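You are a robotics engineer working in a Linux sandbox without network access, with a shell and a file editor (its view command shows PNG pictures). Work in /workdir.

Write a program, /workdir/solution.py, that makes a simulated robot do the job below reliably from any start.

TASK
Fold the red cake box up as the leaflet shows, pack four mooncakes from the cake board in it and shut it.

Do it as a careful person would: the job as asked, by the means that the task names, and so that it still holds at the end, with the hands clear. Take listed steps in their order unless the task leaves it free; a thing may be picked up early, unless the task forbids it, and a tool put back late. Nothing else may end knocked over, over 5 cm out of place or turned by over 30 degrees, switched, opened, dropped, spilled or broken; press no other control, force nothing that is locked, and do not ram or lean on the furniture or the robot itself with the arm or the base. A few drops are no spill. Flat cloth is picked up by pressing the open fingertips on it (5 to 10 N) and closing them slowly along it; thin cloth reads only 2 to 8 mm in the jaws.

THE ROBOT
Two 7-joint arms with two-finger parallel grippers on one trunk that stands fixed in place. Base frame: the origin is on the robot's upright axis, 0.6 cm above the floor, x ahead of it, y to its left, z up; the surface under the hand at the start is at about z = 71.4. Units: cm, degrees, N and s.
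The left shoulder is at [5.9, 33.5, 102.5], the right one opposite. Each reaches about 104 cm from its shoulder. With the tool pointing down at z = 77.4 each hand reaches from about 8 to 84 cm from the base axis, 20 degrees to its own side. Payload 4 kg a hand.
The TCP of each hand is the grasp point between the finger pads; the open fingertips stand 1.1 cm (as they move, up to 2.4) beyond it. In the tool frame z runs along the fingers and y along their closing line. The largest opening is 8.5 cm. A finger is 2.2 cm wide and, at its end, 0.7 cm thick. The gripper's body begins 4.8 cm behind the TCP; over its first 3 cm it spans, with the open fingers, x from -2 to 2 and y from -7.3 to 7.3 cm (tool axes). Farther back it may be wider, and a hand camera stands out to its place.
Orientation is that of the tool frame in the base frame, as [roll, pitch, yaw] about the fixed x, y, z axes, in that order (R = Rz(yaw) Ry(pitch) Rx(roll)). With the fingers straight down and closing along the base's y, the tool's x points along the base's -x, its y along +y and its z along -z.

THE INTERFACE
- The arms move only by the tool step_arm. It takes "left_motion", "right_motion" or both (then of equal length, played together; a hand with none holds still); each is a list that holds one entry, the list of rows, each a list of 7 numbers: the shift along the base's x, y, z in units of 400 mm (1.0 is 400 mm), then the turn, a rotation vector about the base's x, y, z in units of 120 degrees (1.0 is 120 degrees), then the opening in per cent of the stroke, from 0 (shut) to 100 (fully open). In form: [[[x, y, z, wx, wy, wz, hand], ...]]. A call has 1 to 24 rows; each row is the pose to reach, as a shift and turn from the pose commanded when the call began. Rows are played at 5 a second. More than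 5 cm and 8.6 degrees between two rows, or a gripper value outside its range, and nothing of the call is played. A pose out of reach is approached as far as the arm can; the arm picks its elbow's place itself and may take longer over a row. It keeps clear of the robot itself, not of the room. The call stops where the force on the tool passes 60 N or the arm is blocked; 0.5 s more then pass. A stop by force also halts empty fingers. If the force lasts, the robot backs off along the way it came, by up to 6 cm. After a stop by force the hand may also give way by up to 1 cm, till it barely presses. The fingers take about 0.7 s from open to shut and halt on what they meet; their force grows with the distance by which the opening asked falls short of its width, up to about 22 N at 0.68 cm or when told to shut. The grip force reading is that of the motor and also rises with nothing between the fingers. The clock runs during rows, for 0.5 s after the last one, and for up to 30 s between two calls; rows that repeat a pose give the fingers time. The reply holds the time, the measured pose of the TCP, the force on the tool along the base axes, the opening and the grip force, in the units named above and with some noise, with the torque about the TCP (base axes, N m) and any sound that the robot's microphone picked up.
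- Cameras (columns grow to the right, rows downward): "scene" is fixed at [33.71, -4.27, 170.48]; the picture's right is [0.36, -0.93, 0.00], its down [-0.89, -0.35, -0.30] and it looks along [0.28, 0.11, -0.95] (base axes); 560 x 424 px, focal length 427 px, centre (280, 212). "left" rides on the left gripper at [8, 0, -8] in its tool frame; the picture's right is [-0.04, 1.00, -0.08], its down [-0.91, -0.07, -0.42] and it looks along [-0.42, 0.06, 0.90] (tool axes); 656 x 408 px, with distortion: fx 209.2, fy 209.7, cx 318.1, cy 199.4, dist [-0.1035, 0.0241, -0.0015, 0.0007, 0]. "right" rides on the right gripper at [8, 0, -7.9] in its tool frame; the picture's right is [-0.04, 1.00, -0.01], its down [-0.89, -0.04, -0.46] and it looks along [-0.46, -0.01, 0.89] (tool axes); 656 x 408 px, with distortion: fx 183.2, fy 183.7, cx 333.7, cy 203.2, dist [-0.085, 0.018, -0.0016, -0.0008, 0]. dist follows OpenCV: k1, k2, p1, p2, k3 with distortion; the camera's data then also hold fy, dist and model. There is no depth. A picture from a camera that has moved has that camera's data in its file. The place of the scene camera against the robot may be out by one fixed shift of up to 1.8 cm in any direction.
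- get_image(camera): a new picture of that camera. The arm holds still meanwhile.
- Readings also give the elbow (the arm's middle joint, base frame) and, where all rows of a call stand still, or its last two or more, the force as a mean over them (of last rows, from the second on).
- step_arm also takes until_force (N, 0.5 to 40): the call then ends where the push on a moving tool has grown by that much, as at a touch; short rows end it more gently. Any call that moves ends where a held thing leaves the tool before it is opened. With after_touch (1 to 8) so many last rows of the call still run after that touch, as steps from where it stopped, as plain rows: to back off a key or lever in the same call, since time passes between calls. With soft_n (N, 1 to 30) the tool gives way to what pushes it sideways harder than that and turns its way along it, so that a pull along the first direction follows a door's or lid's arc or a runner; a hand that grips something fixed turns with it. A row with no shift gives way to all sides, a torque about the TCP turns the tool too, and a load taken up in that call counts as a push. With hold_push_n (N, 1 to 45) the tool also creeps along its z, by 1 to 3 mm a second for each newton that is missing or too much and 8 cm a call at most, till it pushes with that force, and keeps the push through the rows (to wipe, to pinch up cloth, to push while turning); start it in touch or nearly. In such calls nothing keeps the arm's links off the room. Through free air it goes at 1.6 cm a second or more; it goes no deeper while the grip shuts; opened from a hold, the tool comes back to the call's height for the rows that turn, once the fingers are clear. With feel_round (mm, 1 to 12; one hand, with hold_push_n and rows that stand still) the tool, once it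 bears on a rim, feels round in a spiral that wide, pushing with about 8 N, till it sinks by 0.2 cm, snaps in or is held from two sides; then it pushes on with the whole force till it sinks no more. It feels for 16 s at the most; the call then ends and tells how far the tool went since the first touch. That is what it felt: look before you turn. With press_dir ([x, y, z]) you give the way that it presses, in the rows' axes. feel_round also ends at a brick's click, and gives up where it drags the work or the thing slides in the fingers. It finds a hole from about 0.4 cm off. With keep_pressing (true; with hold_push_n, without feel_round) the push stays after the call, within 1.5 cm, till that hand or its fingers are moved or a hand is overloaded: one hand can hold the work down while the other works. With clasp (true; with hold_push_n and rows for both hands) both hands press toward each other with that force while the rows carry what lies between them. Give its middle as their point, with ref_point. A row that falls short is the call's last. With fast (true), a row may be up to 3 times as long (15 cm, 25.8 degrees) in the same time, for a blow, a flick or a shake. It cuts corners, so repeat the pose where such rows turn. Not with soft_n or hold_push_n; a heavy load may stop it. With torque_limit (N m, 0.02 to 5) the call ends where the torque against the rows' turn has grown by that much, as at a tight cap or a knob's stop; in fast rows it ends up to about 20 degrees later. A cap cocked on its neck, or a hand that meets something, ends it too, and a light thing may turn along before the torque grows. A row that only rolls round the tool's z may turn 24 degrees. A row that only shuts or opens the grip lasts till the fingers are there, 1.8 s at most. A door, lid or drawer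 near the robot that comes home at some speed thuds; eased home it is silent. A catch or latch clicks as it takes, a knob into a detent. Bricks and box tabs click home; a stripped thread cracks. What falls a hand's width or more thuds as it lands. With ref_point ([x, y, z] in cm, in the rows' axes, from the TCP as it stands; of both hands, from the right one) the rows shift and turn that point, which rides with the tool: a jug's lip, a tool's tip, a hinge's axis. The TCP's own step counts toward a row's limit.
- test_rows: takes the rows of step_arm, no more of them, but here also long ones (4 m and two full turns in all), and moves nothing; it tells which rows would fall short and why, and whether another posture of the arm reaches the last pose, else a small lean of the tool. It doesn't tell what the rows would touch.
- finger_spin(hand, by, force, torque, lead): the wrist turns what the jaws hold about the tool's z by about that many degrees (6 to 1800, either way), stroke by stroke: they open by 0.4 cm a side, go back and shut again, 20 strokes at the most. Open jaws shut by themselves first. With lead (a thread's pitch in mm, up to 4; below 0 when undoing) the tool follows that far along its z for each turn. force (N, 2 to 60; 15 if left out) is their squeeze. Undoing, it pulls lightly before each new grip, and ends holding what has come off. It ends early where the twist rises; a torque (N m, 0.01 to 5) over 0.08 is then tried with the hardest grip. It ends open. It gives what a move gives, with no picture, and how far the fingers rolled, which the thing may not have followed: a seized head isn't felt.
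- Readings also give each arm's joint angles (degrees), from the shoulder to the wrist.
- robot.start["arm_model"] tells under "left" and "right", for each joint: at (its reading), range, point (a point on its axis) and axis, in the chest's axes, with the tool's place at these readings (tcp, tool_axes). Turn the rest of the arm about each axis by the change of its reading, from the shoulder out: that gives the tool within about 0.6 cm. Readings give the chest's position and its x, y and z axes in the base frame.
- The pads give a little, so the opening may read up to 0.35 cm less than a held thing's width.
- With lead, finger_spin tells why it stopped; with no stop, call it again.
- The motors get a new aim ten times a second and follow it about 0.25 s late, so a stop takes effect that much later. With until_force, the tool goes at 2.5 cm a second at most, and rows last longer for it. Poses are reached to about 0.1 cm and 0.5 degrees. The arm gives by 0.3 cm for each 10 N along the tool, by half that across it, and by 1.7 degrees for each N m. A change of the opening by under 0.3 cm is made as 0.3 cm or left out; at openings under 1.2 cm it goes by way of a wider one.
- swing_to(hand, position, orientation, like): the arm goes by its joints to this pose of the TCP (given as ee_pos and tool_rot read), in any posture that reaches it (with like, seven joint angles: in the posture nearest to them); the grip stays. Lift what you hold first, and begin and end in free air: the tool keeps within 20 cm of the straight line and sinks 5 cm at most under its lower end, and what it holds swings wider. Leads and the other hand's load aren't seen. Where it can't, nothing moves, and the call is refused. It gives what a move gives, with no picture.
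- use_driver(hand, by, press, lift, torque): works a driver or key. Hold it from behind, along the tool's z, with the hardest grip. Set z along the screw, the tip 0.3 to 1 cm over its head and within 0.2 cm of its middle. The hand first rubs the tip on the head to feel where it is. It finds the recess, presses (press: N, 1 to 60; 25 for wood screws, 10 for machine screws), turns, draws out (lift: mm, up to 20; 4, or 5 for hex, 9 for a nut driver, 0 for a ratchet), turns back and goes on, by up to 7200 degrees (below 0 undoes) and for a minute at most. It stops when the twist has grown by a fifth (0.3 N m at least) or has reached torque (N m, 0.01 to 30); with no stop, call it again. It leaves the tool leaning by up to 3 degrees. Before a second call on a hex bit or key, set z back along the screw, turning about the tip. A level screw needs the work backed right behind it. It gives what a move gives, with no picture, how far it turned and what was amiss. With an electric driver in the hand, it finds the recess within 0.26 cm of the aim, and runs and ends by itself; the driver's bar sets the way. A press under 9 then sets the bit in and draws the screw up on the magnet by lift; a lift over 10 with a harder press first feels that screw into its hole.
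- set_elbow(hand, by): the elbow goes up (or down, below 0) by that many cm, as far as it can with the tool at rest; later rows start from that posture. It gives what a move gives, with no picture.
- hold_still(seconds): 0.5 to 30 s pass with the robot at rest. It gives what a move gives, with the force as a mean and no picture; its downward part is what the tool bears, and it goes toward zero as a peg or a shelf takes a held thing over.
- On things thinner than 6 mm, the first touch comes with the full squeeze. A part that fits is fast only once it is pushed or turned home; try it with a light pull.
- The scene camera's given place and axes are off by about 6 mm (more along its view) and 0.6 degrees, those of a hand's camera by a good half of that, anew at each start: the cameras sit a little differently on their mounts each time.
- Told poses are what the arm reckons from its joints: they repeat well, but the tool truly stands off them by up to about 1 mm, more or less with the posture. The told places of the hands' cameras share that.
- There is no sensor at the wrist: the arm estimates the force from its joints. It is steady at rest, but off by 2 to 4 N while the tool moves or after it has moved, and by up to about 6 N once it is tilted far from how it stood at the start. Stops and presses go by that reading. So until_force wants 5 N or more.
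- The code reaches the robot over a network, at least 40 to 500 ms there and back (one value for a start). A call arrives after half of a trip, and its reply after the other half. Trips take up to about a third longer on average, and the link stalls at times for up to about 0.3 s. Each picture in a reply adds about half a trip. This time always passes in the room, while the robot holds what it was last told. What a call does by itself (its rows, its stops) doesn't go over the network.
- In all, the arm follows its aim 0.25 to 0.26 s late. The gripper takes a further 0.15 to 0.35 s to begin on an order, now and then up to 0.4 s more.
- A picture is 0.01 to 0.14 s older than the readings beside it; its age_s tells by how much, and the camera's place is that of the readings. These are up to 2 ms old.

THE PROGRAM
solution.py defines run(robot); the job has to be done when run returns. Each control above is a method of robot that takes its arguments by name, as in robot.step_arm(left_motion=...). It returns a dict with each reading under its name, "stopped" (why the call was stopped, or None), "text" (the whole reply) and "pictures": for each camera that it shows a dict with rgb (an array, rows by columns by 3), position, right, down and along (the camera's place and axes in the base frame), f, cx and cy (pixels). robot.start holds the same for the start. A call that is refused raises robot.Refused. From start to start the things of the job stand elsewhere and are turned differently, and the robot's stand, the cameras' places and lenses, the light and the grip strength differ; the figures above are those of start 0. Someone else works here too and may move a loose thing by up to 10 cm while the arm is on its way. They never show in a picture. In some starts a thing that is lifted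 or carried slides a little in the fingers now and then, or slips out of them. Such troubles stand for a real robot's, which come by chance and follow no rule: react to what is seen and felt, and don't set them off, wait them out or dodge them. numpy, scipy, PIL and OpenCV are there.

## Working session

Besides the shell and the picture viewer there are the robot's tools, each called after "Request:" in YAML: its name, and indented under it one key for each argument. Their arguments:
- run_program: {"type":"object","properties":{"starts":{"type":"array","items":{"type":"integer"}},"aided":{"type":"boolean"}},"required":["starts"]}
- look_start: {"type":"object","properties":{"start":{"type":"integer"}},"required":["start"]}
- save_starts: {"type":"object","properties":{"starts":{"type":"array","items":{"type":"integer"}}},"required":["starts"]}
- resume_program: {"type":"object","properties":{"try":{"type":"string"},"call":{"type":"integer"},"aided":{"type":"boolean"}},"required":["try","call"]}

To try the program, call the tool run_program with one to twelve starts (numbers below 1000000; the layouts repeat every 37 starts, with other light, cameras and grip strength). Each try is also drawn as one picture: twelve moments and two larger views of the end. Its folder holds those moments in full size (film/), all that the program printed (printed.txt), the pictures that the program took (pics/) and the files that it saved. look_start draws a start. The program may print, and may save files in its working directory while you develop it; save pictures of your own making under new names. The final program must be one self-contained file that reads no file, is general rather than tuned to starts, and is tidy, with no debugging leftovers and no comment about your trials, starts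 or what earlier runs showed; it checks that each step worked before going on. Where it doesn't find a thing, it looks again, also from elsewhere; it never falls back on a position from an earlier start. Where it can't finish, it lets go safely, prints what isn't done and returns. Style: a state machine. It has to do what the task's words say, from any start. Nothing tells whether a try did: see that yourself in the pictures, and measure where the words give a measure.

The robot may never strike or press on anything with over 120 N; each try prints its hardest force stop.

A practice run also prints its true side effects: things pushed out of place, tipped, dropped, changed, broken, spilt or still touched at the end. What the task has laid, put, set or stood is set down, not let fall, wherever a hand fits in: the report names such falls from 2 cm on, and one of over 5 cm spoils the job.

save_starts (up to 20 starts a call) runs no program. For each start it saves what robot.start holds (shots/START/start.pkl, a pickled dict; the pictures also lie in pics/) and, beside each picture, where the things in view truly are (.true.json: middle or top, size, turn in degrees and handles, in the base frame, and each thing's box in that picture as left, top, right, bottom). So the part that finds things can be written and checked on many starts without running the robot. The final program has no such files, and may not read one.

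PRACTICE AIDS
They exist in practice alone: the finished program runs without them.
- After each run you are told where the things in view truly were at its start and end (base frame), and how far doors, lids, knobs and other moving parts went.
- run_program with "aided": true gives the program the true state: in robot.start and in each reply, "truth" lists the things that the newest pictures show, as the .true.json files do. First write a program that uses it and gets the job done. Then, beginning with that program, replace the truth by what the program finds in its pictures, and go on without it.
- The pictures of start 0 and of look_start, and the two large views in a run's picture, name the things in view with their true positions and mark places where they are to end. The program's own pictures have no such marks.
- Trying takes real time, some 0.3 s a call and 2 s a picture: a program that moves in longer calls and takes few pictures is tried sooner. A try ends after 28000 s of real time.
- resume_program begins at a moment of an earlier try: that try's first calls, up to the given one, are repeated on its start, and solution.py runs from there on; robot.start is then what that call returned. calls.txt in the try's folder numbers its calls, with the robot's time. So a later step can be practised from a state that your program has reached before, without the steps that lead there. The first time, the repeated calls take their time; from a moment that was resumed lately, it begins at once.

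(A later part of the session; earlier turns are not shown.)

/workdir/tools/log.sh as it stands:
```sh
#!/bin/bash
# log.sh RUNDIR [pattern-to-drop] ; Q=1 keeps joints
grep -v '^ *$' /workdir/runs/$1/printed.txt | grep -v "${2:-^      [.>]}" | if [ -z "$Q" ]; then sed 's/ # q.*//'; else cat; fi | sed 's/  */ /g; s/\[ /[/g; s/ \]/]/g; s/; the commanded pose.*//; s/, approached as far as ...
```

Request:
run_program:
  starts: [1,2,6,21,25,26,31,32]
  aided: true

```text
start 1: the program ran to its end; ended at 1029 s after 515 calls; force stops 0; side effects: none; picture: runs/055_start1/film.png
truly, at the start (base frame, cm): red cake box middle [53.1, 15.5, 72.9], turned -69.0 degrees; mooncake middle [72.4, -21.4, 75.2], turned -44.0 degrees; red cake box inside top [53.3, 15.6, 73.1], turned -69.0 degrees; mooncake middle [68.7, -11.2, 75.2], turned -96.0 degrees; mooncake middle [81.3, -14.8, 75.2], turned -17.0 degrees; mooncake middle [77.8, -6.7, 75.2], turned 110.0 degrees; red cake box left side middle [49.7, 24.7, 72.9], turned to 0.0 degrees (shut 90.0, open 0.0); red cake box front wall middle [43.4, 11.9, 72.9], turned to -0.0 degrees (shut 90.0, open 0.0); red cake box right side middle [56.6, 6.3, 72.9], turned to 0.0 degrees (shut 90.0, open 0.0); red cake box back wall middle [62.8, 19.1, 72.9], turned to -0.0 degrees (shut 90.0, open 0.0); red cake box wall top middle [41.1, 11.0, 72.9], turned to -0.0 degrees (shut 90.0, open 0.0); red cake box left front ear middle [39.8, 21.0, 72.9], turned to -0.0 degrees (shut 90.0, open 0.0); red cake box left back ear middle [59.3, 28.3, 72.9], turned to 0.0 degrees (shut 90.0, open 0.0); red cake box inner wall middle [38.8, 10.1, 72.9], turned to 0.0 degrees (shut 90.0, open 0.0); red cake box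 right front ear middle [46.7, 2.6, 72.9], turned to -0.0 degrees (shut 90.0, open 0.0); red cake box right back ear middle [66.2, 9.9, 72.9], turned to 0.0 degrees (shut 90.0, open 0.0)
truly, at the end (base frame, cm): red cake box middle [50.2, 7.9, 72.9], turned -86.0 degrees; mooncake middle [53.5, 11.4, 74.3], turned -94.0 degrees; red cake box inside top [50.4, 7.9, 73.1], turned -86.0 degrees; mooncake middle [54.1, 4.9, 74.3], turned 135.0 degrees; mooncake middle [47.0, 10.8, 74.3], turned -39.0 degrees; mooncake middle [81.3, -14.8, 75.2], turned -17.0 degrees; red cake box lid flap middle [74.8, 9.5, 85.7], turned to 45.4 degrees (shut 90.0, open 0.0); red cake box right lid wing middle [68.0, 1.9, 81.2], turned to 92.0 degrees (shut 90.0, open 0.0); red cake box lid middle [68.2, 9.1, 79.7], turned to -0.4 degrees (shut 90.0, open 0.0); red cake box left lid wing middle [67.0, 16.1, 81.2], turned to 93.2 degrees (shut 90.0, open 0.0); cake board middle [73.6, -14.5, 73.4], turned 113.0 degrees; red cake box right back ear middle [58.4, 3.2, 75.1], turned to 90.7 degrees (shut 90.0, open 0.0); red cake box back wall middle [60.1, 8.5, 74.1], turned to 34.9 degrees (shut 90.0, open 0.0); red cake box right side middle [50.7, 0.2, 75.1], turned to 89.6 degrees (shut 90.0, open 0.0); red cake box left side middle [49.7, 15.5, 75.1], turned to 90.0 degrees (shut 90.0, open 0.0); red cake box left back ear middle [57.7, 13.6, 75.0], turned to 90.0 degrees (shut 90.0, open 0.0)
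truly, parts that move: red cake box left side turns from 90 (shut) to 0 (open) degrees: 0 at the start, 0 to 149.3 on the way, 90 at the end; red cake box front wall turns from 90 (shut) to 0 (open) degrees: -0 at the start, -0 to 90.6 on the way, 89.3 at the end; red cake box right side turns from 90 (shut) to 0 (open) degrees: 0 at the start, 0 to 154.9 on the way, 89.6 at the end; red cake box back wall turns from 90 (shut) to 0 (open) degrees: -0 at the start, -0.5 to 80.6 on the way, 34.9 at the end; red cake box wall top turns from 90 (shut) to 0 (open) degrees: -0 at the start, -0 to 89.1 on the way, 85.2 at the end; red cake box left front ear turns from 90 (shut) to 0 (open) degrees: -0 at the start, -39 to 155.7 on the way, 89.5 at the end; red cake box left back ear turns from 90 (shut) to 0 (open) degrees: 0 at the start, -38.9 to 158.1 on the way, 90 at the end; red cake box inner wall turns from 90 (shut) to 0 (open) degrees: 0 at the start, 0 to 131.5 on the way, 93.8 at the end

start 2: the program ran to its end; ended at 462 s after 249 calls; force stops 1, the hardest at 60 N; side effects: none; picture: runs/055_start2/film.png
truly, at the start (base frame, cm): red cake box middle [50.6, 17.8, 72.5], turned -81.0 degrees; mooncake middle [62.1, -9.0, 74.9], turned -99.0 degrees; red cake box inside top [50.7, 17.9, 72.6], turned -81.0 degrees; mooncake middle [54.9, -10.9, 74.9], turned -44.0 degrees; mooncake middle [66.7, -15.9, 74.9], turned -87.0 degrees; mooncake middle [60.3, -18.2, 74.9], turned -10.0 degrees; red cake box left side middle [49.0, 27.5, 72.5], turned to 0.0 degrees (shut 90.0, open 0.0); red cake box back wall middle [60.7, 19.5, 72.5], turned to -0.0 degrees (shut 90.0, open 0.0); red cake box front wall middle [40.4, 16.2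, 72.5], turned to -0.0 degrees (shut 90.0, open 0.0); red cake box left back ear middle [59.1, 29.2, 72.5], turned to 0.0 degrees (shut 90.0, open 0.0); red cake box right side middle [52.1, 8.2, 72.5], turned to 0.0 degrees (shut 90.0, open 0.0); red cake box left front ear middle [38.6, 25.8, 72.5], turned to -0.0 degrees (shut 90.0, open 0.0); red cake box wall top middle [37.9, 15.8, 72.5], turned to -0.0 degrees (shut 90.0, open 0.0); red cake box inner wall middle [35.5, 15.4, 72.5], turned to 0.0 degrees (shut 90.0, open 0.0); cake board middle [60.1, -13.5, 72.9], turned -56.0 degrees; red cake box right back ear middle [62.3, 9.8, 72.5], turned to 0.0 degrees (shut 90.0, open 0.0)
truly, at the end (base frame, cm): red cake box middle [47.7, 4.7, 72.5], turned -13.0 degrees; mooncake middle [62.1, -9.0, 74.9], turned -99.0 degrees; red cake box inside top [47.7, 4.9, 72.6], turned -13.0 degrees; mooncake middle [54.9, -10.9, 74.9], turned -44.0 degrees; mooncake middle [66.7, -15.9, 74.9], turned -87.0 degrees; mooncake middle [60.3, -18.2, 74.9], turned -10.0 degrees; red cake box inner wall middle [45.7, -4.0, 77.8], turned to 35.3 degrees (shut 90.0, open 0.0); red cake box wall top middle [45.3, -5.8, 76.2], turned to 56.4 degrees (shut 90.0, open 0.0); red cake box front wall middle [45.6, -4.6, 74.2], turned to 51.2 degrees (shut 90.0, open 0.0); red cake box right side middle [55.2, 3.0, 74.7], turned to 88.1 degrees (shut 90.0, open 0.0); red cake box lid flap middle [54.1, 33.4, 72.5], turned to 0.2 degrees (shut 90.0, open 0.0); red cake box left side middle [40.2, 6.4, 74.7], turned to 88.1 degrees (shut 90.0, open 0.0); red cake box right back ear middle [54.6, 11.2, 74.7], turned to 89.8 degrees (shut 90.0, open 0.0); red cake box left back ear middle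 [44.2, 13.4, 74.7], turned to 90.8 degrees (shut 90.0, open 0.0); red cake box left lid wing middle [43.5, 26.5, 72.5], turned to 0.1 degrees (shut 90.0, open 0.0); red cake box lid middle [52.1, 24.3, 72.5], turned to 0.0 degrees (shut 90.0, open 0.0)
truly, parts that move: red cake box left side turns from 90 (shut) to 0 (open) degrees: 0 at the start, 0 to 154.4 on the way, 88.1 at the end; red cake box back wall turns from 90 (shut) to 0 (open) degrees: -0 at the start, -1.4 to -0 on the way, -1.4 at the end; red cake box front wall turns from 90 (shut) to 0 (open) degrees: -0 at the start, -0 to 91 on the way, 51.2 at the end; red cake box left back ear turns from 90 (shut) to 0 (open) degrees: 0 at the start, -57.9 to 160.4 on the way, 90.8 at the end; red cake box right side turns from 90 (shut) to 0 (open) degrees: 0 at the start, 0 to 154.1 on the way, 88.1 at the end; red cake box left front ear turns from 90 (shut) to 0 (open) degrees: -0 at the start, -58 to 161.5 on the way, 89.2 at the end; red cake box wall top turns from 90 (shut) to 0 (open) degrees: -0 at the start, -0 to 96.3 on the way, 56.4 at the end; red cake box inner wall turns from 90 (shut) to 0 (open) degrees: 0 at the start, 0 to 62.5 on the way, 35.3 at the end

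start 6: the program ran to its end; ended at 108 s after 63 calls; force stops 0; side effects: none; picture: runs/055_start6/film.png
truly, at the start (base frame, cm): red cake box middle [41.6, 7.5, 73.0], turned -85.0 degrees; mooncake middle [47.8, -14.3, 75.3], turned -154.0 degrees; red cake box inside top [41.7, 7.5, 73.2], turned -85.0 degrees; mooncake middle [45.4, -22.1, 75.3], turned 77.0 degrees; mooncake middle [54.1, -25.5, 75.3], turned -159.0 degrees; mooncake middle [56.1, -18.9, 75.3], turned -130.0 degrees; red cake box back wall middle [51.9, 8.4, 73.0], turned to -0.0 degrees (shut 90.0, open 0.0); red cake box left back ear middle [51.0, 18.1, 73.0], turned to 0.0 degrees (shut 90.0, open 0.0); red cake box lid middle [61.6, 9.2, 73.0], turned to 0.0 degrees (shut 90.0, open 0.0); red cake box left lid wing middle [61.2, 18.0, 73.0], turned to 0.0 degrees (shut 90.0, open 0.0); red cake box left side middle [40.8, 17.3, 73.0], turned to 0.0 degrees (shut 90.0, open 0.0); cake board middle [51.4, -20.3, 73.5], turned -97.0 degrees; red cake box right back ear middle [52.6, -1.4, 73.0], turned to 0.0 degrees (shut 90.0, open 0.0); red cake box right lid wing middle [62.7, 0.4, 73.0], turned to 0.0 degrees (shut 90.0, open 0.0); red cake box right side middle [42.4, -2.3, 73.0], turned to 0.0 degrees (shut 90.0, open 0.0); red cake box lid flap middle [70.9, 10.0, 73.0], turned to 0.0 degrees (shut 90.0, open 0.0)
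truly, at the end (base frame, cm): red cake box middle [41.6, 7.5, 73.0], turned -85.0 degrees; mooncake middle [47.8, -14.3, 75.3], turned -154.0 degrees; red cake box inside top [41.7, 7.5, 73.2], turned -85.0 degrees; mooncake middle [45.4, -22.1, 75.3], turned 77.0 degrees; mooncake middle [54.1, -25.5, 75.3], turned -159.0 degrees; mooncake middle [56.1, -18.9, 75.3], turned -130.0 degrees; cake board middle [51.4, -20.3, 73.5], turned -97.0 degrees; red cake box right side middle [42.4, -2.3, 73.0], turned to 0.0 degrees (shut 90.0, open 0.0); red cake box right back ear middle [52.6, -1.4, 73.0], turned to 0.0 degrees (shut 90.0, open 0.0); red cake box right front ear middle [31.9, -3.1, 73.0], turned to 0.0 degrees (shut 90.0, open 0.0); red cake box left back ear middle [51.0, 18.1, 73.0], turned to 0.0 degrees (shut 90.0, open 0.0); red cake box left side middle [40.8, 17.3, 73.0], turned to 0.0 degrees (shut 90.0, open 0.0); red cake box right lid wing middle [62.7, 0.4, 73.0], turned to 0.0 degrees (shut 90.0, open 0.0); red cake box back wall middle [51.9, 8.4, 73.0], turned to 0.0 degrees (shut 90.0, open 0.0); red cake box left lid wing middle [61.2, 18.0, 73.0], turned to 0.0 degrees (shut 90.0, open 0.0); red cake box front wall middle [31.3, 6.7, 73.0], turned to 0.0 degrees (shut 90.0, open 0.0)
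truly, parts that move: red cake box back wall turns from 90 (shut) to 0 (open) degrees: -0 at the start, -0 to -0 on the way, 0 at the end; red cake box left back ear turns from 90 (shut) to 0 (open) degrees: 0 at the start, 0 to 0 on the way, 0 at the end; red cake box lid turns from 90 (shut) to 0 (open) degrees: 0 at the start, 0 to 0 on the way, -0 at the end; red cake box left lid wing turns from 90 (shut) to 0 (open) degrees: 0 at the start, 0 to 0 on the way, 0 at the end; red cake box left side turns from 90 (shut) to 0 (open) degrees: 0 at the start, 0 to 0 on the way, 0 at the end; red cake box right back ear turns from 90 (shut) to 0 (open) degrees: 0 at the start, 0 to 0 on the way, 0 at the end; red cake box right lid wing turns from 90 (shut) to 0 (open) degrees: 0 at the start, 0 to 0 on the way, 0 at the end; red cake box right side turns from 90 (shut) to 0 (open) degrees: 0 at the start, 0 to 0 on the way, 0 at the end

start 21: the program ran to its end; ended at 117 s after 63 calls; force stops 0; side effects: none; picture: runs/055_start21/film.png
truly, at the start (base frame, cm): red cake box middle [53.5, 0.3, 71.7], turned -69.0 degrees; mooncake middle [49.8, -31.0, 74.1], turned 31.0 degrees; red cake box inside top [53.7, 0.4, 71.8], turned -69.0 degrees; mooncake middle [47.7, -20.6, 74.1], turned 11.0 degrees; mooncake middle [59.9, -28.0, 74.1], turned -124.0 degrees; mooncake middle [57.5, -21.7, 74.1], turned -175.0 degrees; red cake box left front ear middle [40.2, 5.7, 71.7], turned to -0.0 degrees (shut 90.0, open 0.0); red cake box left side middle [50.0, 9.5, 71.7], turned to 0.0 degrees (shut 90.0, open 0.0); red cake box front wall middle [43.9, -3.4, 71.7], turned to -0.0 degrees (shut 90.0, open 0.0); red cake box wall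 top middle [41.6, -4.3, 71.7], turned to -0.0 degrees (shut 90.0, open 0.0); red cake box inner wall middle [39.3, -5.2, 71.7], turned to 0.0 degrees (shut 90.0, open 0.0); cake board middle [54.2, -24.3, 72.1], turned -88.0 degrees; red cake box left back ear middle [59.5, 13.2, 71.7], turned to 0.0 degrees (shut 90.0, open 0.0); red cake box back wall middle [63.1, 4.1, 71.7], turned to -0.0 degrees (shut 90.0, open 0.0); red cake box right front ear middle [47.2, -12.6, 71.7], turned to -0.0 degrees (shut 90.0, open 0.0); red cake box right side middle [57.0, -8.8, 71.7], turned to 0.0 degrees (shut 90.0, open 0.0)
truly, at the end (base frame, cm): red cake box middle [53.6, 0.3, 71.7], turned -69.0 degrees; mooncake middle [49.8, -31.0, 74.1], turned 31.0 degrees; red cake box inside top [53.8, 0.3, 71.8], turned -69.0 degrees; mooncake middle [47.7, -20.6, 74.1], turned 11.0 degrees; mooncake middle [59.9, -28.0, 74.1], turned -124.0 degrees; mooncake middle [57.5, -21.7, 74.1], turned -175.0 degrees; red cake box right front ear middle [47.3, -12.7, 71.7], turned to 0.0 degrees (shut 90.0, open 0.0); cake board middle [54.2, -24.3, 72.1], turned -88.0 degrees; red cake box right side middle [57.1, -8.9, 71.7], turned to 0.0 degrees (shut 90.0, open 0.0); red cake box wall top middle [41.6, -4.3, 71.7], turned to -0.0 degrees (shut 90.0, open 0.0); red cake box front wall middle [44.0, -3.4, 71.7], turned to 0.0 degrees (shut 90.0, open 0.0); red cake box inner wall middle [39.4, -5.2, 71.7], turned to -0.0 degrees (shut 90.0, open 0.0); red cake box right back ear middle [66.7, -5.2, 71.7], turned to 0.0 degrees (shut 90.0, open 0.0); red cake box left front ear middle [40.2, 5.6, 71.7], turned to 0.0 degrees (shut 90.0, open 0.0); red cake box back wall middle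 [63.2, 4.0, 71.7], turned to -0.0 degrees (shut 90.0, open 0.0); red cake box left side middle [50.1, 9.4, 71.7], turned to 0.0 degrees (shut 90.0, open 0.0)
truly, parts that move: red cake box left front ear turns from 90 (shut) to 0 (open) degrees: -0 at the start, -0 to -0 on the way, 0 at the end; red cake box left side turns from 90 (shut) to 0 (open) degrees: 0 at the start, 0 to 0 on the way, 0 at the end; red cake box front wall turns from 90 (shut) to 0 (open) degrees: -0 at the start, -0 to -0 on the way, 0 at the end; red cake box wall top turns from 90 (shut) to 0 (open) degrees: -0 at the start, -0 to -0 on the way, -0 at the end; red cake box inner wall turns from 90 (shut) to 0 (open) degrees: 0 at the start, 0 to 0 on the way, -0 at the end; red cake box left back ear turns from 90 (shut) to 0 (open) degrees: 0 at the start, 0 to 0 on the way, 0 at the end; red cake box back wall turns from 90 (shut) to 0 (open) degrees: -0 at the start, -0 to -0 on the way, -0 at the end; red cake box right front ear turns from 90 (shut) to 0 (open) degrees: -0 at the start, -0 to -0 on the way, 0 at the end

start 25: the program ran to its end; ended at 96 s after 63 calls; force stops 0; side effects: none; picture: runs/055_start25/film.png
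truly, at the start (base frame, cm): red cake box middle [51.5, 2.8, 73.0], turned -93.0 degrees; mooncake middle [48.3, -29.9, 75.3], turned 56.0 degrees; red cake box inside top [51.6, 2.8, 73.2], turned -93.0 degrees; mooncake middle [58.2, -24.0, 75.3], turned -143.0 degrees; mooncake middle [53.5, -19.5, 75.3], turned 38.0 degrees; mooncake middle [58.4, -32.4, 75.3], turned -10.0 degrees; red cake box front wall middle [41.1, 3.4, 73.0], turned to -0.0 degrees (shut 90.0, open 0.0); red cake box left front ear middle [41.5, 13.2, 73.0], turned to -0.0 degrees (shut 90.0, open 0.0); red cake box wall top middle [38.7, 3.5, 73.0], turned to 0.0 degrees (shut 90.0, open 0.0); red cake box left side middle [52.0, 12.6, 73.0], turned to 0.0 degrees (shut 90.0, open 0.0); red cake box inner wall middle [36.2, 3.7, 73.0], turned to 0.0 degrees (shut 90.0, open 0.0); red cake box right front ear middle [40.4, -6.4, 73.0], turned to -0.0 degrees (shut 90.0, open 0.0); red cake box right side middle [50.9, -7.0, 73.0], turned to 0.0 degrees (shut 90.0, open 0.0); red cake box back wall middle [61.8, 2.2, 73.0], turned to -0.0 degrees (shut 90.0, open 0.0); red cake box left back ear middle [62.3, 12.0, 73.0], turned to 0.0 degrees (shut 90.0, open 0.0); cake board middle [55.5, -25.5, 73.5], turned 78.0 degrees
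truly, at the end (base frame, cm): red cake box middle [51.5, 2.8, 73.0], turned -93.0 degrees; mooncake middle [48.3, -29.9, 75.3], turned 56.0 degrees; red cake box inside top [51.6, 2.8, 73.2], turned -93.0 degrees; mooncake middle [58.2, -24.0, 75.3], turned -143.0 degrees; mooncake middle [53.5, -19.5, 75.3], turned 38.0 degrees; mooncake middle [58.4, -32.4, 75.3], turned -10.0 degrees; cake board middle [55.5, -25.5, 73.5], turned 78.0 degrees; red cake box right side middle [50.9, -7.0, 73.0], turned to 0.0 degrees (shut 90.0, open 0.0); red cake box right front ear middle [40.4, -6.4, 73.0], turned to -0.0 degrees (shut 90.0, open 0.0); red cake box right back ear middle [61.1, -7.6, 73.0], turned to 0.0 degrees (shut 90.0, open 0.0); red cake box front wall middle [41.1, 3.4, 73.0], turned to -0.0 degrees (shut 90.0, open 0.0); red cake box wall top middle [38.7, 3.5, 73.0], turned to -0.0 degrees (shut 90.0, open 0.0); red cake box inner wall middle [36.2, 3.7, 73.0], turned to 0.0 degrees (shut 90.0, open 0.0); red cake box left front ear middle [41.5, 13.2, 73.0], turned to -0.0 degrees (shut 90.0, open 0.0); red cake box back wall middle [61.8, 2.2, 73.0], turned to 0.0 degrees (shut 90.0, open 0.0); red cake box left side middle [52.0, 12.6, 73.0], turned to 0.0 degrees (shut 90.0, open 0.0)
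truly, parts that move: red cake box front wall turns from 90 (shut) to 0 (open) degrees: -0 at the start, -0 to -0 on the way, -0 at the end; red cake box left front ear turns from 90 (shut) to 0 (open) degrees: -0 at the start, -0 to -0 on the way, -0 at the end; red cake box wall top turns from 90 (shut) to 0 (open) degrees: 0 at the start, 0 to 0 on the way, -0 at the end; red cake box left side turns from 90 (shut) to 0 (open) degrees: 0 at the start, 0 to 0 on the way, 0 at the end; red cake box inner wall turns from 90 (shut) to 0 (open) degrees: 0 at the start, 0 to 0 on the way, 0 at the end; red cake box right front ear turns from 90 (shut) to 0 (open) degrees: -0 at the start, -0 to -0 on the way, -0 at the end; red cake box right side turns from 90 (shut) to 0 (open) degrees: 0 at the start, 0 to 0 on the way, 0 at the end; red cake box back wall turns from 90 (shut) to 0 (open) degrees: -0 at the start, -0 to -0 on the way, 0 at the end

start 26: the program ran to its end; ended at 524 s after 244 calls; force stops 1, the hardest at 61 N; side effects: none; picture: runs/055_start26/film.png
truly, at the start (base frame, cm): red cake box middle [47.6, 15.5, 72.0], turned -32.0 degrees; mooncake middle [50.6, -15.5, 74.2], turned -136.0 degrees; red cake box inside top [47.7, 15.7, 72.1], turned -32.0 degrees; mooncake middle [62.2, -19.9, 74.2], turned -159.0 degrees; mooncake middle [57.2, -13.8, 74.2], turned 144.0 degrees; mooncake middle [54.3, -22.0, 74.2], turned -3.0 degrees; cake board middle [56.0, -18.7, 72.4], turned 113.0 degrees; red cake box back wall middle [53.1, 24.2, 72.0], turned to -0.0 degrees (shut 90.0, open 0.0); red cake box left back ear middle [44.8, 29.4, 72.0], turned to 0.0 degrees (shut 90.0, open 0.0); red cake box left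 side middle [39.3, 20.8, 72.0], turned to 0.0 degrees (shut 90.0, open 0.0); red cake box right back ear middle [61.4, 18.9, 72.0], turned to 0.0 degrees (shut 90.0, open 0.0); red cake box lid middle [58.4, 32.5, 72.0], turned to 0.0 degrees (shut 90.0, open 0.0); red cake box right side middle [55.9, 10.2, 72.0], turned to 0.0 degrees (shut 90.0, open 0.0); red cake box left lid wing middle [51.1, 37.5, 72.0], turned to 0.0 degrees (shut 90.0, open 0.0); red cake box right front ear middle [50.2, 1.4, 72.0], turned to -0.0 degrees (shut 90.0, open 0.0); red cake box right lid wing middle [66.0, 28.0, 72.0], turned to 0.0 degrees (shut 90.0, open 0.0)
truly, at the end (base frame, cm): red cake box middle [41.9, -1.3, 72.0], turned -13.0 degrees; mooncake middle [50.6, -15.5, 74.2], turned -136.0 degrees; red cake box inside top [41.9, -1.2, 72.2], turned -13.0 degrees; mooncake middle [62.2, -19.9, 74.2], turned -159.0 degrees; mooncake middle [57.2, -13.8, 74.2], turned 144.0 degrees; mooncake middle [54.3, -22.0, 74.2], turned -3.0 degrees; red cake box inner wall middle [39.9, -10.0, 76.8], turned to 81.9 degrees (shut 90.0, open 0.0); red cake box wall top middle [39.4, -11.9, 75.7], turned to 26.0 degrees (shut 90.0, open 0.0); red cake box right front ear middle [45.0, -10.1, 74.2], turned to 89.1 degrees (shut 90.0, open 0.0); red cake box front wall middle [39.7, -10.6, 73.7], turned to 52.0 degrees (shut 90.0, open 0.0); red cake box right side middle [49.4, -3.0, 74.2], turned to 89.1 degrees (shut 90.0, open 0.0); red cake box left front ear middle [35.3, -7.9, 74.1], turned to 89.3 degrees (shut 90.0, open 0.0); red cake box lid flap middle [48.4, 27.4, 72.0], turned to 0.8 degrees (shut 90.0, open 0.0); red cake box left side middle [34.4, 0.4, 74.2], turned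 to 90.3 degrees (shut 90.0, open 0.0); red cake box right back ear middle [48.7, 5.1, 74.2], turned to 91.0 degrees (shut 90.0, open 0.0); red cake box left lid wing middle [37.8, 20.5, 72.0], turned to 0.7 degrees (shut 90.0, open 0.0)
truly, parts that move: red cake box back wall turns from 90 (shut) to 0 (open) degrees: -0 at the start, -1.1 to -0 on the way, -1.1 at the end; red cake box left back ear turns from 90 (shut) to 0 (open) degrees: 0 at the start, -64.9 to 161.5 on the way, 92.6 at the end; red cake box left side turns from 90 (shut) to 0 (open) degrees: 0 at the start, 0 to 156.5 on the way, 90.3 at the end; red cake box right back ear turns from 90 (shut) to 0 (open) degrees: 0 at the start, -57.4 to 159.1 on the way, 91 at the end; red cake box lid turns from 90 (shut) to 0 (open) degrees: 0 at the start, -1.3 to 0.1 on the way, 0.1 at the end; red cake box right side turns from 90 (shut) to 0 (open) degrees: 0 at the start, 0 to 154.2 on the way, 89.1 at the end; red cake box left lid wing turns from 90 (shut) to 0 (open) degrees: 0 at the start, 0 to 0.7 on the way, 0.7 at the end; red cake box right front ear turns from 90 (shut) to 0 (open) degrees: -0 at the start, -57.4 to 159 on the way, 89.1 at the end

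start 31: the program ran to its end; ended at 915 s after 485 calls; force stops 0; side effects: none; picture: runs/055_start31/film.png
truly, at the start (base frame, cm): red cake box middle [64.0, 21.0, 72.0], turned 36.0 degrees; mooncake middle [87.4, -12.2, 74.5], turned 177.0 degrees; red cake box inside top [63.9, 21.2, 72.1], turned 36.0 degrees; mooncake middle [79.4, -4.5, 74.5], turned -68.0 degrees; mooncake middle [85.9, -6.2, 74.5], turned -21.0 degrees; mooncake middle [77.9, -15.9, 74.5], turned 171.0 degrees; red cake box left back ear middle [50.1, 23.6, 72.0], turned to 0.0 degrees (shut 90.0, open 0.0); red cake box back wall middle [57.9, 29.4, 72.0], turned to -0.0 degrees (shut 90.0, open 0.0); red cake box left lid wing middle [44.9, 32.4, 72.0], turned to 0.0 degrees (shut 90.0, open 0.0); red cake box lid middle [52.2, 37.3, 72.0], turned to 0.0 degrees (shut 90.0, open 0.0); red cake box left side middle [56.1, 15.3, 72.0], turned to 0.0 degrees (shut 90.0, open 0.0); red cake box right back ear middle [65.9, 35.1, 72.0], turned to 0.0 degrees (shut 90.0, open 0.0); red cake box right lid wing middle [59.2, 42.8, 72.0], turned to 0.0 degrees (shut 90.0, open 0.0); red cake box lid flap middle [46.7, 44.9, 72.0], turned to 0.0 degrees (shut 90.0, open 0.0); red cake box right side middle [72.0, 26.8, 72.0], turned to 0.0 degrees (shut 90.0, open 0.0); red cake box left front ear middle [62.3, 6.8, 72.0], turned to -0.0 degrees (shut 90.0, open 0.0)
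truly, at the end (base frame, cm): red cake box middle [61.0, 8.9, 72.0], turned -71.0 degrees; mooncake middle [63.5, 12.8, 73.5], turned -27.0 degrees; red cake box inside top [61.2, 9.0, 72.1], turned -71.0 degrees; mooncake middle [65.3, 6.5, 73.5], turned 29.0 degrees; mooncake middle [77.9, -15.9, 74.5], turned 171.0 degrees; mooncake middle [87.8, -12.8, 74.5], turned 175.0 degrees; red cake box right lid wing middle [79.7, 7.7, 80.3], turned to 90.5 degrees (shut 90.0, open 0.0); red cake box right side middle [63.5, 1.6, 74.1], turned to 88.8 degrees (shut 90.0, open 0.0); red cake box right back ear middle [70.2, 6.5, 74.2], turned to 89.2 degrees (shut 90.0, open 0.0); cake board middle [83.5, -8.8, 72.4], turned 10.0 degrees; red cake box lid middle [78.1, 14.7, 78.8], turned to -0.3 degrees (shut 90.0, open 0.0); red cake box lid flap middle [84.3, 16.8, 84.8], turned to 45.2 degrees (shut 90.0, open 0.0); red cake box right front ear middle [55.2, 1.6, 74.2], turned to 89.5 degrees (shut 90.0, open 0.0); red cake box back wall middle [70.4, 12.1, 73.2], turned to 34.9 degrees (shut 90.0, open 0.0); red cake box wall top middle [53.6, 6.4, 76.3], turned to 85.4 degrees (shut 90.0, open 0.0); red cake box inner wall middle [54.0, 6.5, 74.2], turned to 93.6 degrees (shut 90.0, open 0.0)
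truly, parts that move: red cake box left back ear turns from 90 (shut) to 0 (open) degrees: 0 at the start, -58.8 to 158.8 on the way, 90.1 at the end; red cake box back wall turns from 90 (shut) to 0 (open) degrees: -0 at the start, -0.5 to 80.4 on the way, 34.9 at the end; red cake box left lid wing turns from 90 (shut) to 0 (open) degrees: 0 at the start, 0 to 159.2 on the way, 91.9 at the end; red cake box lid turns from 90 (shut) to 0 (open) degrees: 0 at the start, -1.1 to 9.5 on the way, -0.3 at the end; red cake box left side turns from 90 (shut) to 0 (open) degrees: 0 at the start, 0 to 154.7 on the way, 89.6 at the end; red cake box right back ear turns from 90 (shut) to 0 (open) degrees: 0 at the start, -27.9 to 158.5 on the way, 89.2 at the end; red cake box right lid wing turns from 90 (shut) to 0 (open) degrees: 0 at the start, 0 to 156.4 on the way, 90.5 at the end; red cake box lid flap turns from 90 (shut) to 0 (open) degrees: 0 at the start, 0 to 91.3 on the way, 45.2 at the end

start 32: the program ran to its end; ended at 517 s after 256 calls; force stops 1, the hardest at 61 N; side effects: none; picture: runs/055_start32/film.png
truly, at the start (base frame, cm): red cake box middle [45.0, 17.0, 72.6], turned -43.0 degrees; mooncake middle [47.1, -8.3, 75.0], turned 99.0 degrees; red cake box inside top [45.1, 17.2, 72.7], turned -43.0 degrees; mooncake middle [49.4, -17.4, 75.0], turned -100.0 degrees; mooncake middle [54.7, -11.8, 75.0], turned -175.0 degrees; mooncake middle [42.1, -12.3, 75.0], turned -103.0 degrees; red cake box back wall middle [52.0, 24.6, 72.6], turned to -0.0 degrees (shut 90.0, open 0.0); red cake box right back ear middle [59.2, 17.9, 72.6], turned to 0.0 degrees (shut 90.0, open 0.0); red cake box right side middle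 [52.2, 10.4, 72.6], turned to 0.0 degrees (shut 90.0, open 0.0); cake board middle [48.3, -12.4, 73.0], turned 63.0 degrees; red cake box left back ear middle [44.8, 31.2, 72.6], turned to 0.0 degrees (shut 90.0, open 0.0); red cake box left side middle [37.8, 23.7, 72.6], turned to 0.0 degrees (shut 90.0, open 0.0); red cake box lid middle [58.7, 31.8, 72.6], turned to 0.0 degrees (shut 90.0, open 0.0); red cake box right lid wing middle [65.4, 26.0, 72.6], turned to 0.0 degrees (shut 90.0, open 0.0); red cake box front wall middle [38.0, 9.5, 72.6], turned to -0.0 degrees (shut 90.0, open 0.0); red cake box right front ear middle [45.0, 2.7, 72.6], turned to -0.0 degrees (shut 90.0, open 0.0)
truly, at the end (base frame, cm): red cake box middle [45.9, 3.1, 73.5], turned -4.0 degrees; mooncake middle [47.1, -8.3, 75.0], turned 99.0 degrees; red cake box inside top [45.9, 3.3, 73.6], turned -4.0 degrees; mooncake middle [49.4, -17.4, 75.0], turned -100.0 degrees; mooncake middle [54.7, -11.8, 75.0], turned -175.0 degrees; mooncake middle [42.1, -12.3, 75.0], turned -103.0 degrees; red cake box wall top middle [45.4, -4.3, 78.4], turned to 88.3 degrees (shut 90.0, open 0.0); red cake box inner wall middle [45.4, -4.1, 76.2], turned to 90.7 degrees (shut 90.0, open 0.0); red cake box front wall middle [45.3, -4.8, 76.3], turned to 89.3 degrees (shut 90.0, open 0.0); red cake box right front ear middle [50.3, -4.8, 76.2], turned to 89.5 degrees (shut 90.0, open 0.0); red cake box right side middle [53.5, 2.8, 75.6], turned to 89.7 degrees (shut 90.0, open 0.0); red cake box left side middle [38.3, 3.8, 75.6], turned to 90.5 degrees (shut 90.0, open 0.0); red cake box lid flap middle [47.8, 32.5, 72.6], turned to 0.8 degrees (shut 90.0, open 0.0); red cake box right back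 ear middle [51.6, 10.7, 75.0], turned to 90.7 degrees (shut 90.0, open 0.0); red cake box left back ear middle [41.2, 11.4, 75.0], turned to 91.2 degrees (shut 90.0, open 0.0); cake board middle [48.3, -12.4, 73.0], turned 63.0 degrees
truly, parts that move: red cake box back wall turns from 90 (shut) to 0 (open) degrees: -0 at the start, -1.1 to -0 on the way, -1.1 at the end; red cake box right back ear turns from 90 (shut) to 0 (open) degrees: 0 at the start, -51.6 to 160 on the way, 90.7 at the end; red cake box right side turns from 90 (shut) to 0 (open) degrees: 0 at the start, 0 to 152.5 on the way, 89.7 at the end; red cake box left back ear turns from 90 (shut) to 0 (open) degrees: 0 at the start, -62.2 to 161 on the way, 91.2 at the end; red cake box left side turns from 90 (shut) to 0 (open) degrees: 0 at the start, 0 to 155.6 on the way, 90.5 at the end; red cake box lid turns from 90 (shut) to 0 (open) degrees: 0 at the start, -0.7 to 2.2 on the way, 2.2 at the end; red cake box right lid wing turns from 90 (shut) to 0 (open) degrees: 0 at the start, 0 to 0.7 on the way, 0.7 at the end; red cake box front wall turns from 90 (shut) to 0 (open) degrees: -0 at the start, -0 to 90.7 on the way, 89.3 at the end
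```

```bash
cd /workdir && for s in 6 21 25; do echo "## $s"; tools/log.sh 055_start$s | cut -c1-150; done; for s in 2 26 32; do echo "## $s"; tools/log.sh 055_start$s | grep -E "^===|Setback|!!|mounts" | cut -c1-130| grep -vE "=== [0-2] |=== [5-9] "; done
```

```text
## 6
=== 0 find the box (after call 0)
=== 1 feel the table (after call 3)
 [5] !! stopped in row 15 (left hand): the force on the tool changed by as much as was asked
 [7] look l [41.6 7.3 -85.4] err [0.17 0.] -0.3 ag [0.99] 
=== 2 map the table (after call 7)
 [17] !! right hand out of reach: row 6 (row 6: joint 6, 7 at its end; short by 1.9 cm and 9.0 degrees)
 [18] !! right hand out of reach: row 1
 [19] !! right hand out of reach: row 1 (row 1: joint 6, 7 at its end; short by 1.4 cm and 7.0 degrees)
Setback at "map the table": a pose is out of reach
 [20] !! right hand out of reach: row 3 (row 3: joint 6, 7 at its end; short by 1.1 cm and 0.0 degrees)
 [21] !! right hand out of reach: row 1
=== 2 map the table (after call 21)
 [31] !! right hand out of reach: row 6 (row 6: joint 6, 7 at its end; short by 1.8 cm and 8.0 degrees)
 [32] !! right hand out of reach: row 1
 [33] !! right hand out of reach: row 1 (row 1: joint 6, 7 at its end; short by 1.4 cm and 7.0 degrees)
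Setback at "map the table": a pose is out of reach
 [34] !! right hand out of reach: row 3 (row 3: joint 6, 7 at its end; short by 1.1 cm and 0.0 degrees)
 [35] !! right hand out of reach: row 1
=== 2 map the table (after call 35)
 [45] !! right hand out of reach: row 6 (row 6: joint 6, 7 at its end; short by 1.8 cm and 8.0 degrees)
 [46] !! right hand out of reach: row 1
 [47] !! right hand out of reach: row 1 (row 1: joint 6, 7 at its end; short by 1.4 cm and 7.0 degrees)
Setback at "map the table": a pose is out of reach
 [48] !! right hand out of reach: row 3 (row 3: joint 6, 7 at its end; short by 1.1 cm and 0.0 degrees)
 [49] !! right hand out of reach: row 1
=== 2 map the table (after call 49)
 [59] !! right hand out of reach: row 6 (row 6: joint 6, 7 at its end; short by 1.8 cm and 8.0 degrees)
 [60] !! right hand out of reach: row 1
 [61] !! right hand out of reach: row 1 (row 1: joint 6, 7 at its end; short by 1.4 cm and 7.0 degrees)
Setback at "map the table": a pose is out of reach
 [62] !! right hand out of reach: row 3 (row 3: joint 6, 7 at its end; short by 1.1 cm and 0.0 degrees)
 [63] !! right hand out of reach: row 1
Not done: map the table; fold one side up; turn the box to the hands; fold the other side up; fold the right front ear in; fold the right back ear in;
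=== end after call 63
## 21
=== 0 find the box (after call 0)
=== 1 feel the table (after call 3)
 [5] !! stopped in row 16 (left hand): the force on the tool changed by as much as was asked
 [7] look l [53. 0.1 -68.8] err [-0.1 -0.58] -0.1 ag [0.99] 
=== 2 map the table (after call 7)
 [17] !! right hand out of reach: row 6 (row 6: joint 6, 7 at its end; short by 1.5 cm and 8.0 degrees)
 [18] !! right hand out of reach: row 1
 [19] !! right hand out of reach: row 1 (row 1: joint 6, 7 at its end; short by 1.2 cm and 6.0 degrees)
Setback at "map the table": a pose is out of reach
 [20] !! right hand out of reach: row 3 (row 3: joint 6, 7 at its end; short by 1.1 cm and 0.0 degrees)
 [21] !! right hand out of reach: row 1
=== 2 map the table (after call 21)
 [31] !! right hand out of reach: row 6 (row 6: joint 6, 7 at its end; short by 1.5 cm and 8.0 degrees)
 [32] !! right hand out of reach: row 1
 [33] !! right hand out of reach: row 1 (row 1: joint 6, 7 at its end; short by 1.2 cm and 7.0 degrees)
Setback at "map the table": a pose is out of reach
 [34] !! right hand out of reach: row 3 (row 3: joint 6, 7 at its end; short by 1.1 cm and 0.0 degrees)
 [35] !! right hand out of reach: row 1
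=== 2 map the table (after call 35)
 [45] !! right hand out of reach: row 6 (row 6: joint 6, 7 at its end; short by 1.5 cm and 8.0 degrees)
 [46] !! right hand out of reach: row 1
 [47] !! right hand out of reach: row 1 (row 1: joint 6, 7 at its end; short by 1.2 cm and 7.0 degrees)
Setback at "map the table": a pose is out of reach
 [48] !! right hand out of reach: row 3 (row 3: joint 6, 7 at its end; short by 1.1 cm and 0.0 degrees)
 [49] !! right hand out of reach: row 1
=== 2 map the table (after call 49)
 [59] !! right hand out of reach: row 6 (row 6: joint 6, 7 at its end; short by 1.4 cm and 8.0 degrees)
 [60] !! right hand out of reach: row 1
 [61] !! right hand out of reach: row 1 (row 1: joint 6, 7 at its end; short by 1.2 cm and 7.0 degrees)
Setback at "map the table": a pose is out of reach
 [62] !! right hand out of reach: row 3 (row 3: joint 6, 7 at its end; short by 1.1 cm and 0.0 degrees)
 [63] !! right hand out of reach: row 1
Not done: map the table; fold one side up; turn the box to the hands; fold the other side up; fold the right front ear in; fold the right back ear in;
=== end after call 63
## 25
=== 0 find the box (after call 0)
=== 1 feel the table (after call 3)
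 [5] !! stopped in row 13 (left hand): the force on the tool changed by as much as was asked
 [7] look l [51.5 2.6 -93.4] err [0.19 0.03] -0.1 ag [0.96] 
=== 2 map the table (after call 7)
 [17] !! right hand out of reach: row 6 (row 6: joint 6, 7 at its end; short by 1.7 cm and 9.0 degrees)
 [18] !! right hand out of reach: row 1
 [19] !! right hand out of reach: row 1 (row 1: joint 6, 7 at its end; short by 1.3 cm and 7.0 degrees)
Setback at "map the table": a pose is out of reach
 [20] !! right hand out of reach: row 3 (row 3: joint 6, 7 at its end; short by 1.1 cm and 0.0 degrees)
 [21] !! right hand out of reach: row 1
=== 2 map the table (after call 21)
 [31] !! right hand out of reach: row 6 (row 6: joint 6, 7 at its end; short by 1.7 cm and 9.0 degrees)
 [32] !! right hand out of reach: row 1
 [33] !! right hand out of reach: row 1 (row 1: joint 6, 7 at its end; short by 1.3 cm and 7.0 degrees)
Setback at "map the table": a pose is out of reach
 [34] !! right hand out of reach: row 3 (row 3: joint 6, 7 at its end; short by 1.1 cm and 0.0 degrees)
 [35] !! right hand out of reach: row 1
=== 2 map the table (after call 35)
 [45] !! right hand out of reach: row 6 (row 6: joint 6, 7 at its end; short by 1.7 cm and 9.0 degrees)
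 [46] !! right hand out of reach: row 1
 [47] !! right hand out of reach: row 1 (row 1: joint 6, 7 at its end; short by 1.3 cm and 7.0 degrees)
Setback at "map the table": a pose is out of reach
 [48] !! right hand out of reach: row 3 (row 3: joint 6, 7 at its end; short by 1.1 cm and 0.0 degrees)
 [49] !! right hand out of reach: row 1
=== 2 map the table (after call 49)
 [59] !! right hand out of reach: row 6 (row 6: joint 6, 7 at its end; short by 1.6 cm and 8.0 degrees)
 [60] !! right hand out of reach: row 1
 [61] !! right hand out of reach: row 1 (row 1: joint 6, 7 at its end; short by 1.3 cm and 7.0 degrees)
Setback at "map the table": a pose is out of reach
 [62] !! right hand out of reach: row 3 (row 3: joint 6, 7 at its end; short by 1.1 cm and 0.0 degrees)
 [63] !! right hand out of reach: row 1
Not done: map the table; fold one side up; turn the box to the hands; fold the other side up; fold the right front ear in; fold the right back ear in;
=== end after call 63
## 2
 [5] !! stopped in row 13 (left hand): the force on the tool changed by as much as was asked
 mounts {'left': array([-0.04, -0. , -0.12, 0.17, 0.26, 0.26]), 'right': array([-0.14, -0.05, 0.46, -0.16, -0.02, 0.1])} {'left': 
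=== 3 fold one side up (after call 23)
=== 4 turn the box to the hands (after call 46)
Setback at "fold the other side up": the right side is not up
=== 10 make room for the front (after call 178)
=== 11 fold the front wall up (after call 178)
=== 12 roll the inner wall in (after call 205)
 [226] !! stops so far: 1, the hardest at 60 N | stopped in row 4 (left hand): the force on the tool passed its limit at 60 N (the
Setback at "roll the inner wall in": stopped in row 4 (left hand): the force on the tool passed its limit at 60 N (the readings ar
 [227] !! stops so far: 1, the hardest at 60 N
 [228] !! stops so far: 1, the hardest at 60 N
 [229] !! stops so far: 1, the hardest at 60 N
 [230] !! stops so far: 1, the hardest at 60 N
 [231] !! stops so far: 1, the hardest at 60 N
 [232] !! stops so far: 1, the hardest at 60 N
Setback at "roll the inner wall in": the box does not look as it should
 [235] !! stops so far: 1, the hardest at 60 N
 [236] !! heard: thud | stops so far: 1, the hardest at 60 N
 [237] !! stops so far: 1, the hardest at 60 N
 [238] !! stops so far: 1, the hardest at 60 N
 [239] !! stops so far: 1, the hardest at 60 N
Setback at "roll the inner wall in": the box does not look as it should
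 [242] !! stops so far: 1, the hardest at 60 N
 [243] !! stops so far: 1, the hardest at 60 N
 [244] !! stops so far: 1, the hardest at 60 N
 [245] !! stops so far: 1, the hardest at 60 N
Setback at "roll the inner wall in": the box does not look as it should
 [248] !! stops so far: 1, the hardest at 60 N
 [249] !! stops so far: 1, the hardest at 60 N
=== end after call 249
## 26
 [5] !! stopped in row 15 (left hand): the force on the tool changed by as much as was asked
 mounts {'left': array([0.1 , 0.29, 0.12, -0.31, 0.14, -0.]), 'right': array([-0.12, -0.1 , -0.54, 0.02, 0.02, 0.07])} {'left': np
=== 3 fold one side up (after call 23)
=== 4 turn the box to the hands (after call 46)
=== 10 make room for the front (after call 162)
=== 11 fold the front wall up (after call 175)
=== 12 roll the inner wall in (after call 202)
 [222] !! stops so far: 1, the hardest at 61 N | stopped in row 4 (left hand): the force on the tool passed its limit at 61 N (the
Setback at "roll the inner wall in": stopped in row 4 (left hand): the force on the tool passed its limit at 61 N (the readings ar
 [223] !! stops so far: 1, the hardest at 61 N
 [224] !! stops so far: 1, the hardest at 61 N
 [225] !! stops so far: 1, the hardest at 61 N
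 [226] !! stops so far: 1, the hardest at 61 N
 [227] !! stops so far: 1, the hardest at 61 N
Setback at "roll the inner wall in": the box does not look as it should
 [230] !! stops so far: 1, the hardest at 61 N
 [231] !! stops so far: 1, the hardest at 61 N
 [232] !! stops so far: 1, the hardest at 61 N
 [233] !! stops so far: 1, the hardest at 61 N
 [234] !! stops so far: 1, the hardest at 61 N
Setback at "roll the inner wall in": the box does not look as it should
 [237] !! stops so far: 1, the hardest at 61 N
 [238] !! stops so far: 1, the hardest at 61 N
 [239] !! stops so far: 1, the hardest at 61 N
 [240] !! stops so far: 1, the hardest at 61 N
Setback at "roll the inner wall in": the box does not look as it should
 [243] !! stops so far: 1, the hardest at 61 N
 [244] !! stops so far: 1, the hardest at 61 N
=== end after call 244
## 32
 [5] !! stopped in row 14 (left hand): the force on the tool changed by as much as was asked
 mounts {'left': array([0.25, 0.11, -0.33, -0.01, 0.09, 0.28]), 'right': array([-0.11, 0.43, -0.62, 0.15, -0.16, 0.06])} {'left': 
=== 3 fold one side up (after call 23)
Setback at "fold one side up": the left side is not up
=== 3 fold one side up (after call 52)
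=== 4 turn the box to the hands (after call 69)
=== 10 make room for the front (after call 185)
=== 11 fold the front wall up (after call 185)
=== 12 roll the inner wall in (after call 212)
 [231] !! heard: click, click
 [233] !! stops so far: 1, the hardest at 61 N | stopped in row 4 (left hand): the force on the tool passed its limit at 61 N (the
Setback at "roll the inner wall in": stopped in row 4 (left hand): the force on the tool passed its limit at 61 N (the readings ar
 [234] !! stops so far: 1, the hardest at 61 N
 [235] !! stops so far: 1, the hardest at 61 N
 [236] !! stops so far: 1, the hardest at 61 N
 [237] !! stops so far: 1, the hardest at 61 N
 [238] !! stops so far: 1, the hardest at 61 N
 [239] !! stops so far: 1, the hardest at 61 N
Setback at "roll the inner wall in": the box does not look as it should
 [242] !! stops so far: 1, the hardest at 61 N
 [243] !! heard: thud | stops so far: 1, the hardest at 61 N
 [244] !! stops so far: 1, the hardest at 61 N
 [245] !! stops so far: 1, the hardest at 61 N
 [246] !! stops so far: 1, the hardest at 61 N
Setback at "roll the inner wall in": the box does not look as it should
 [249] !! stops so far: 1, the hardest at 61 N
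 [250] !! stops so far: 1, the hardest at 61 N
 [251] !! stops so far: 1, the hardest at 61 N
 [252] !! stops so far: 1, the hardest at 61 N
Setback at "roll the inner wall in": the box does not look as it should
 [255] !! stops so far: 1, the hardest at 61 N
 [256] !! stops so far: 1, the hardest at 61 N
=== end after call 256
```

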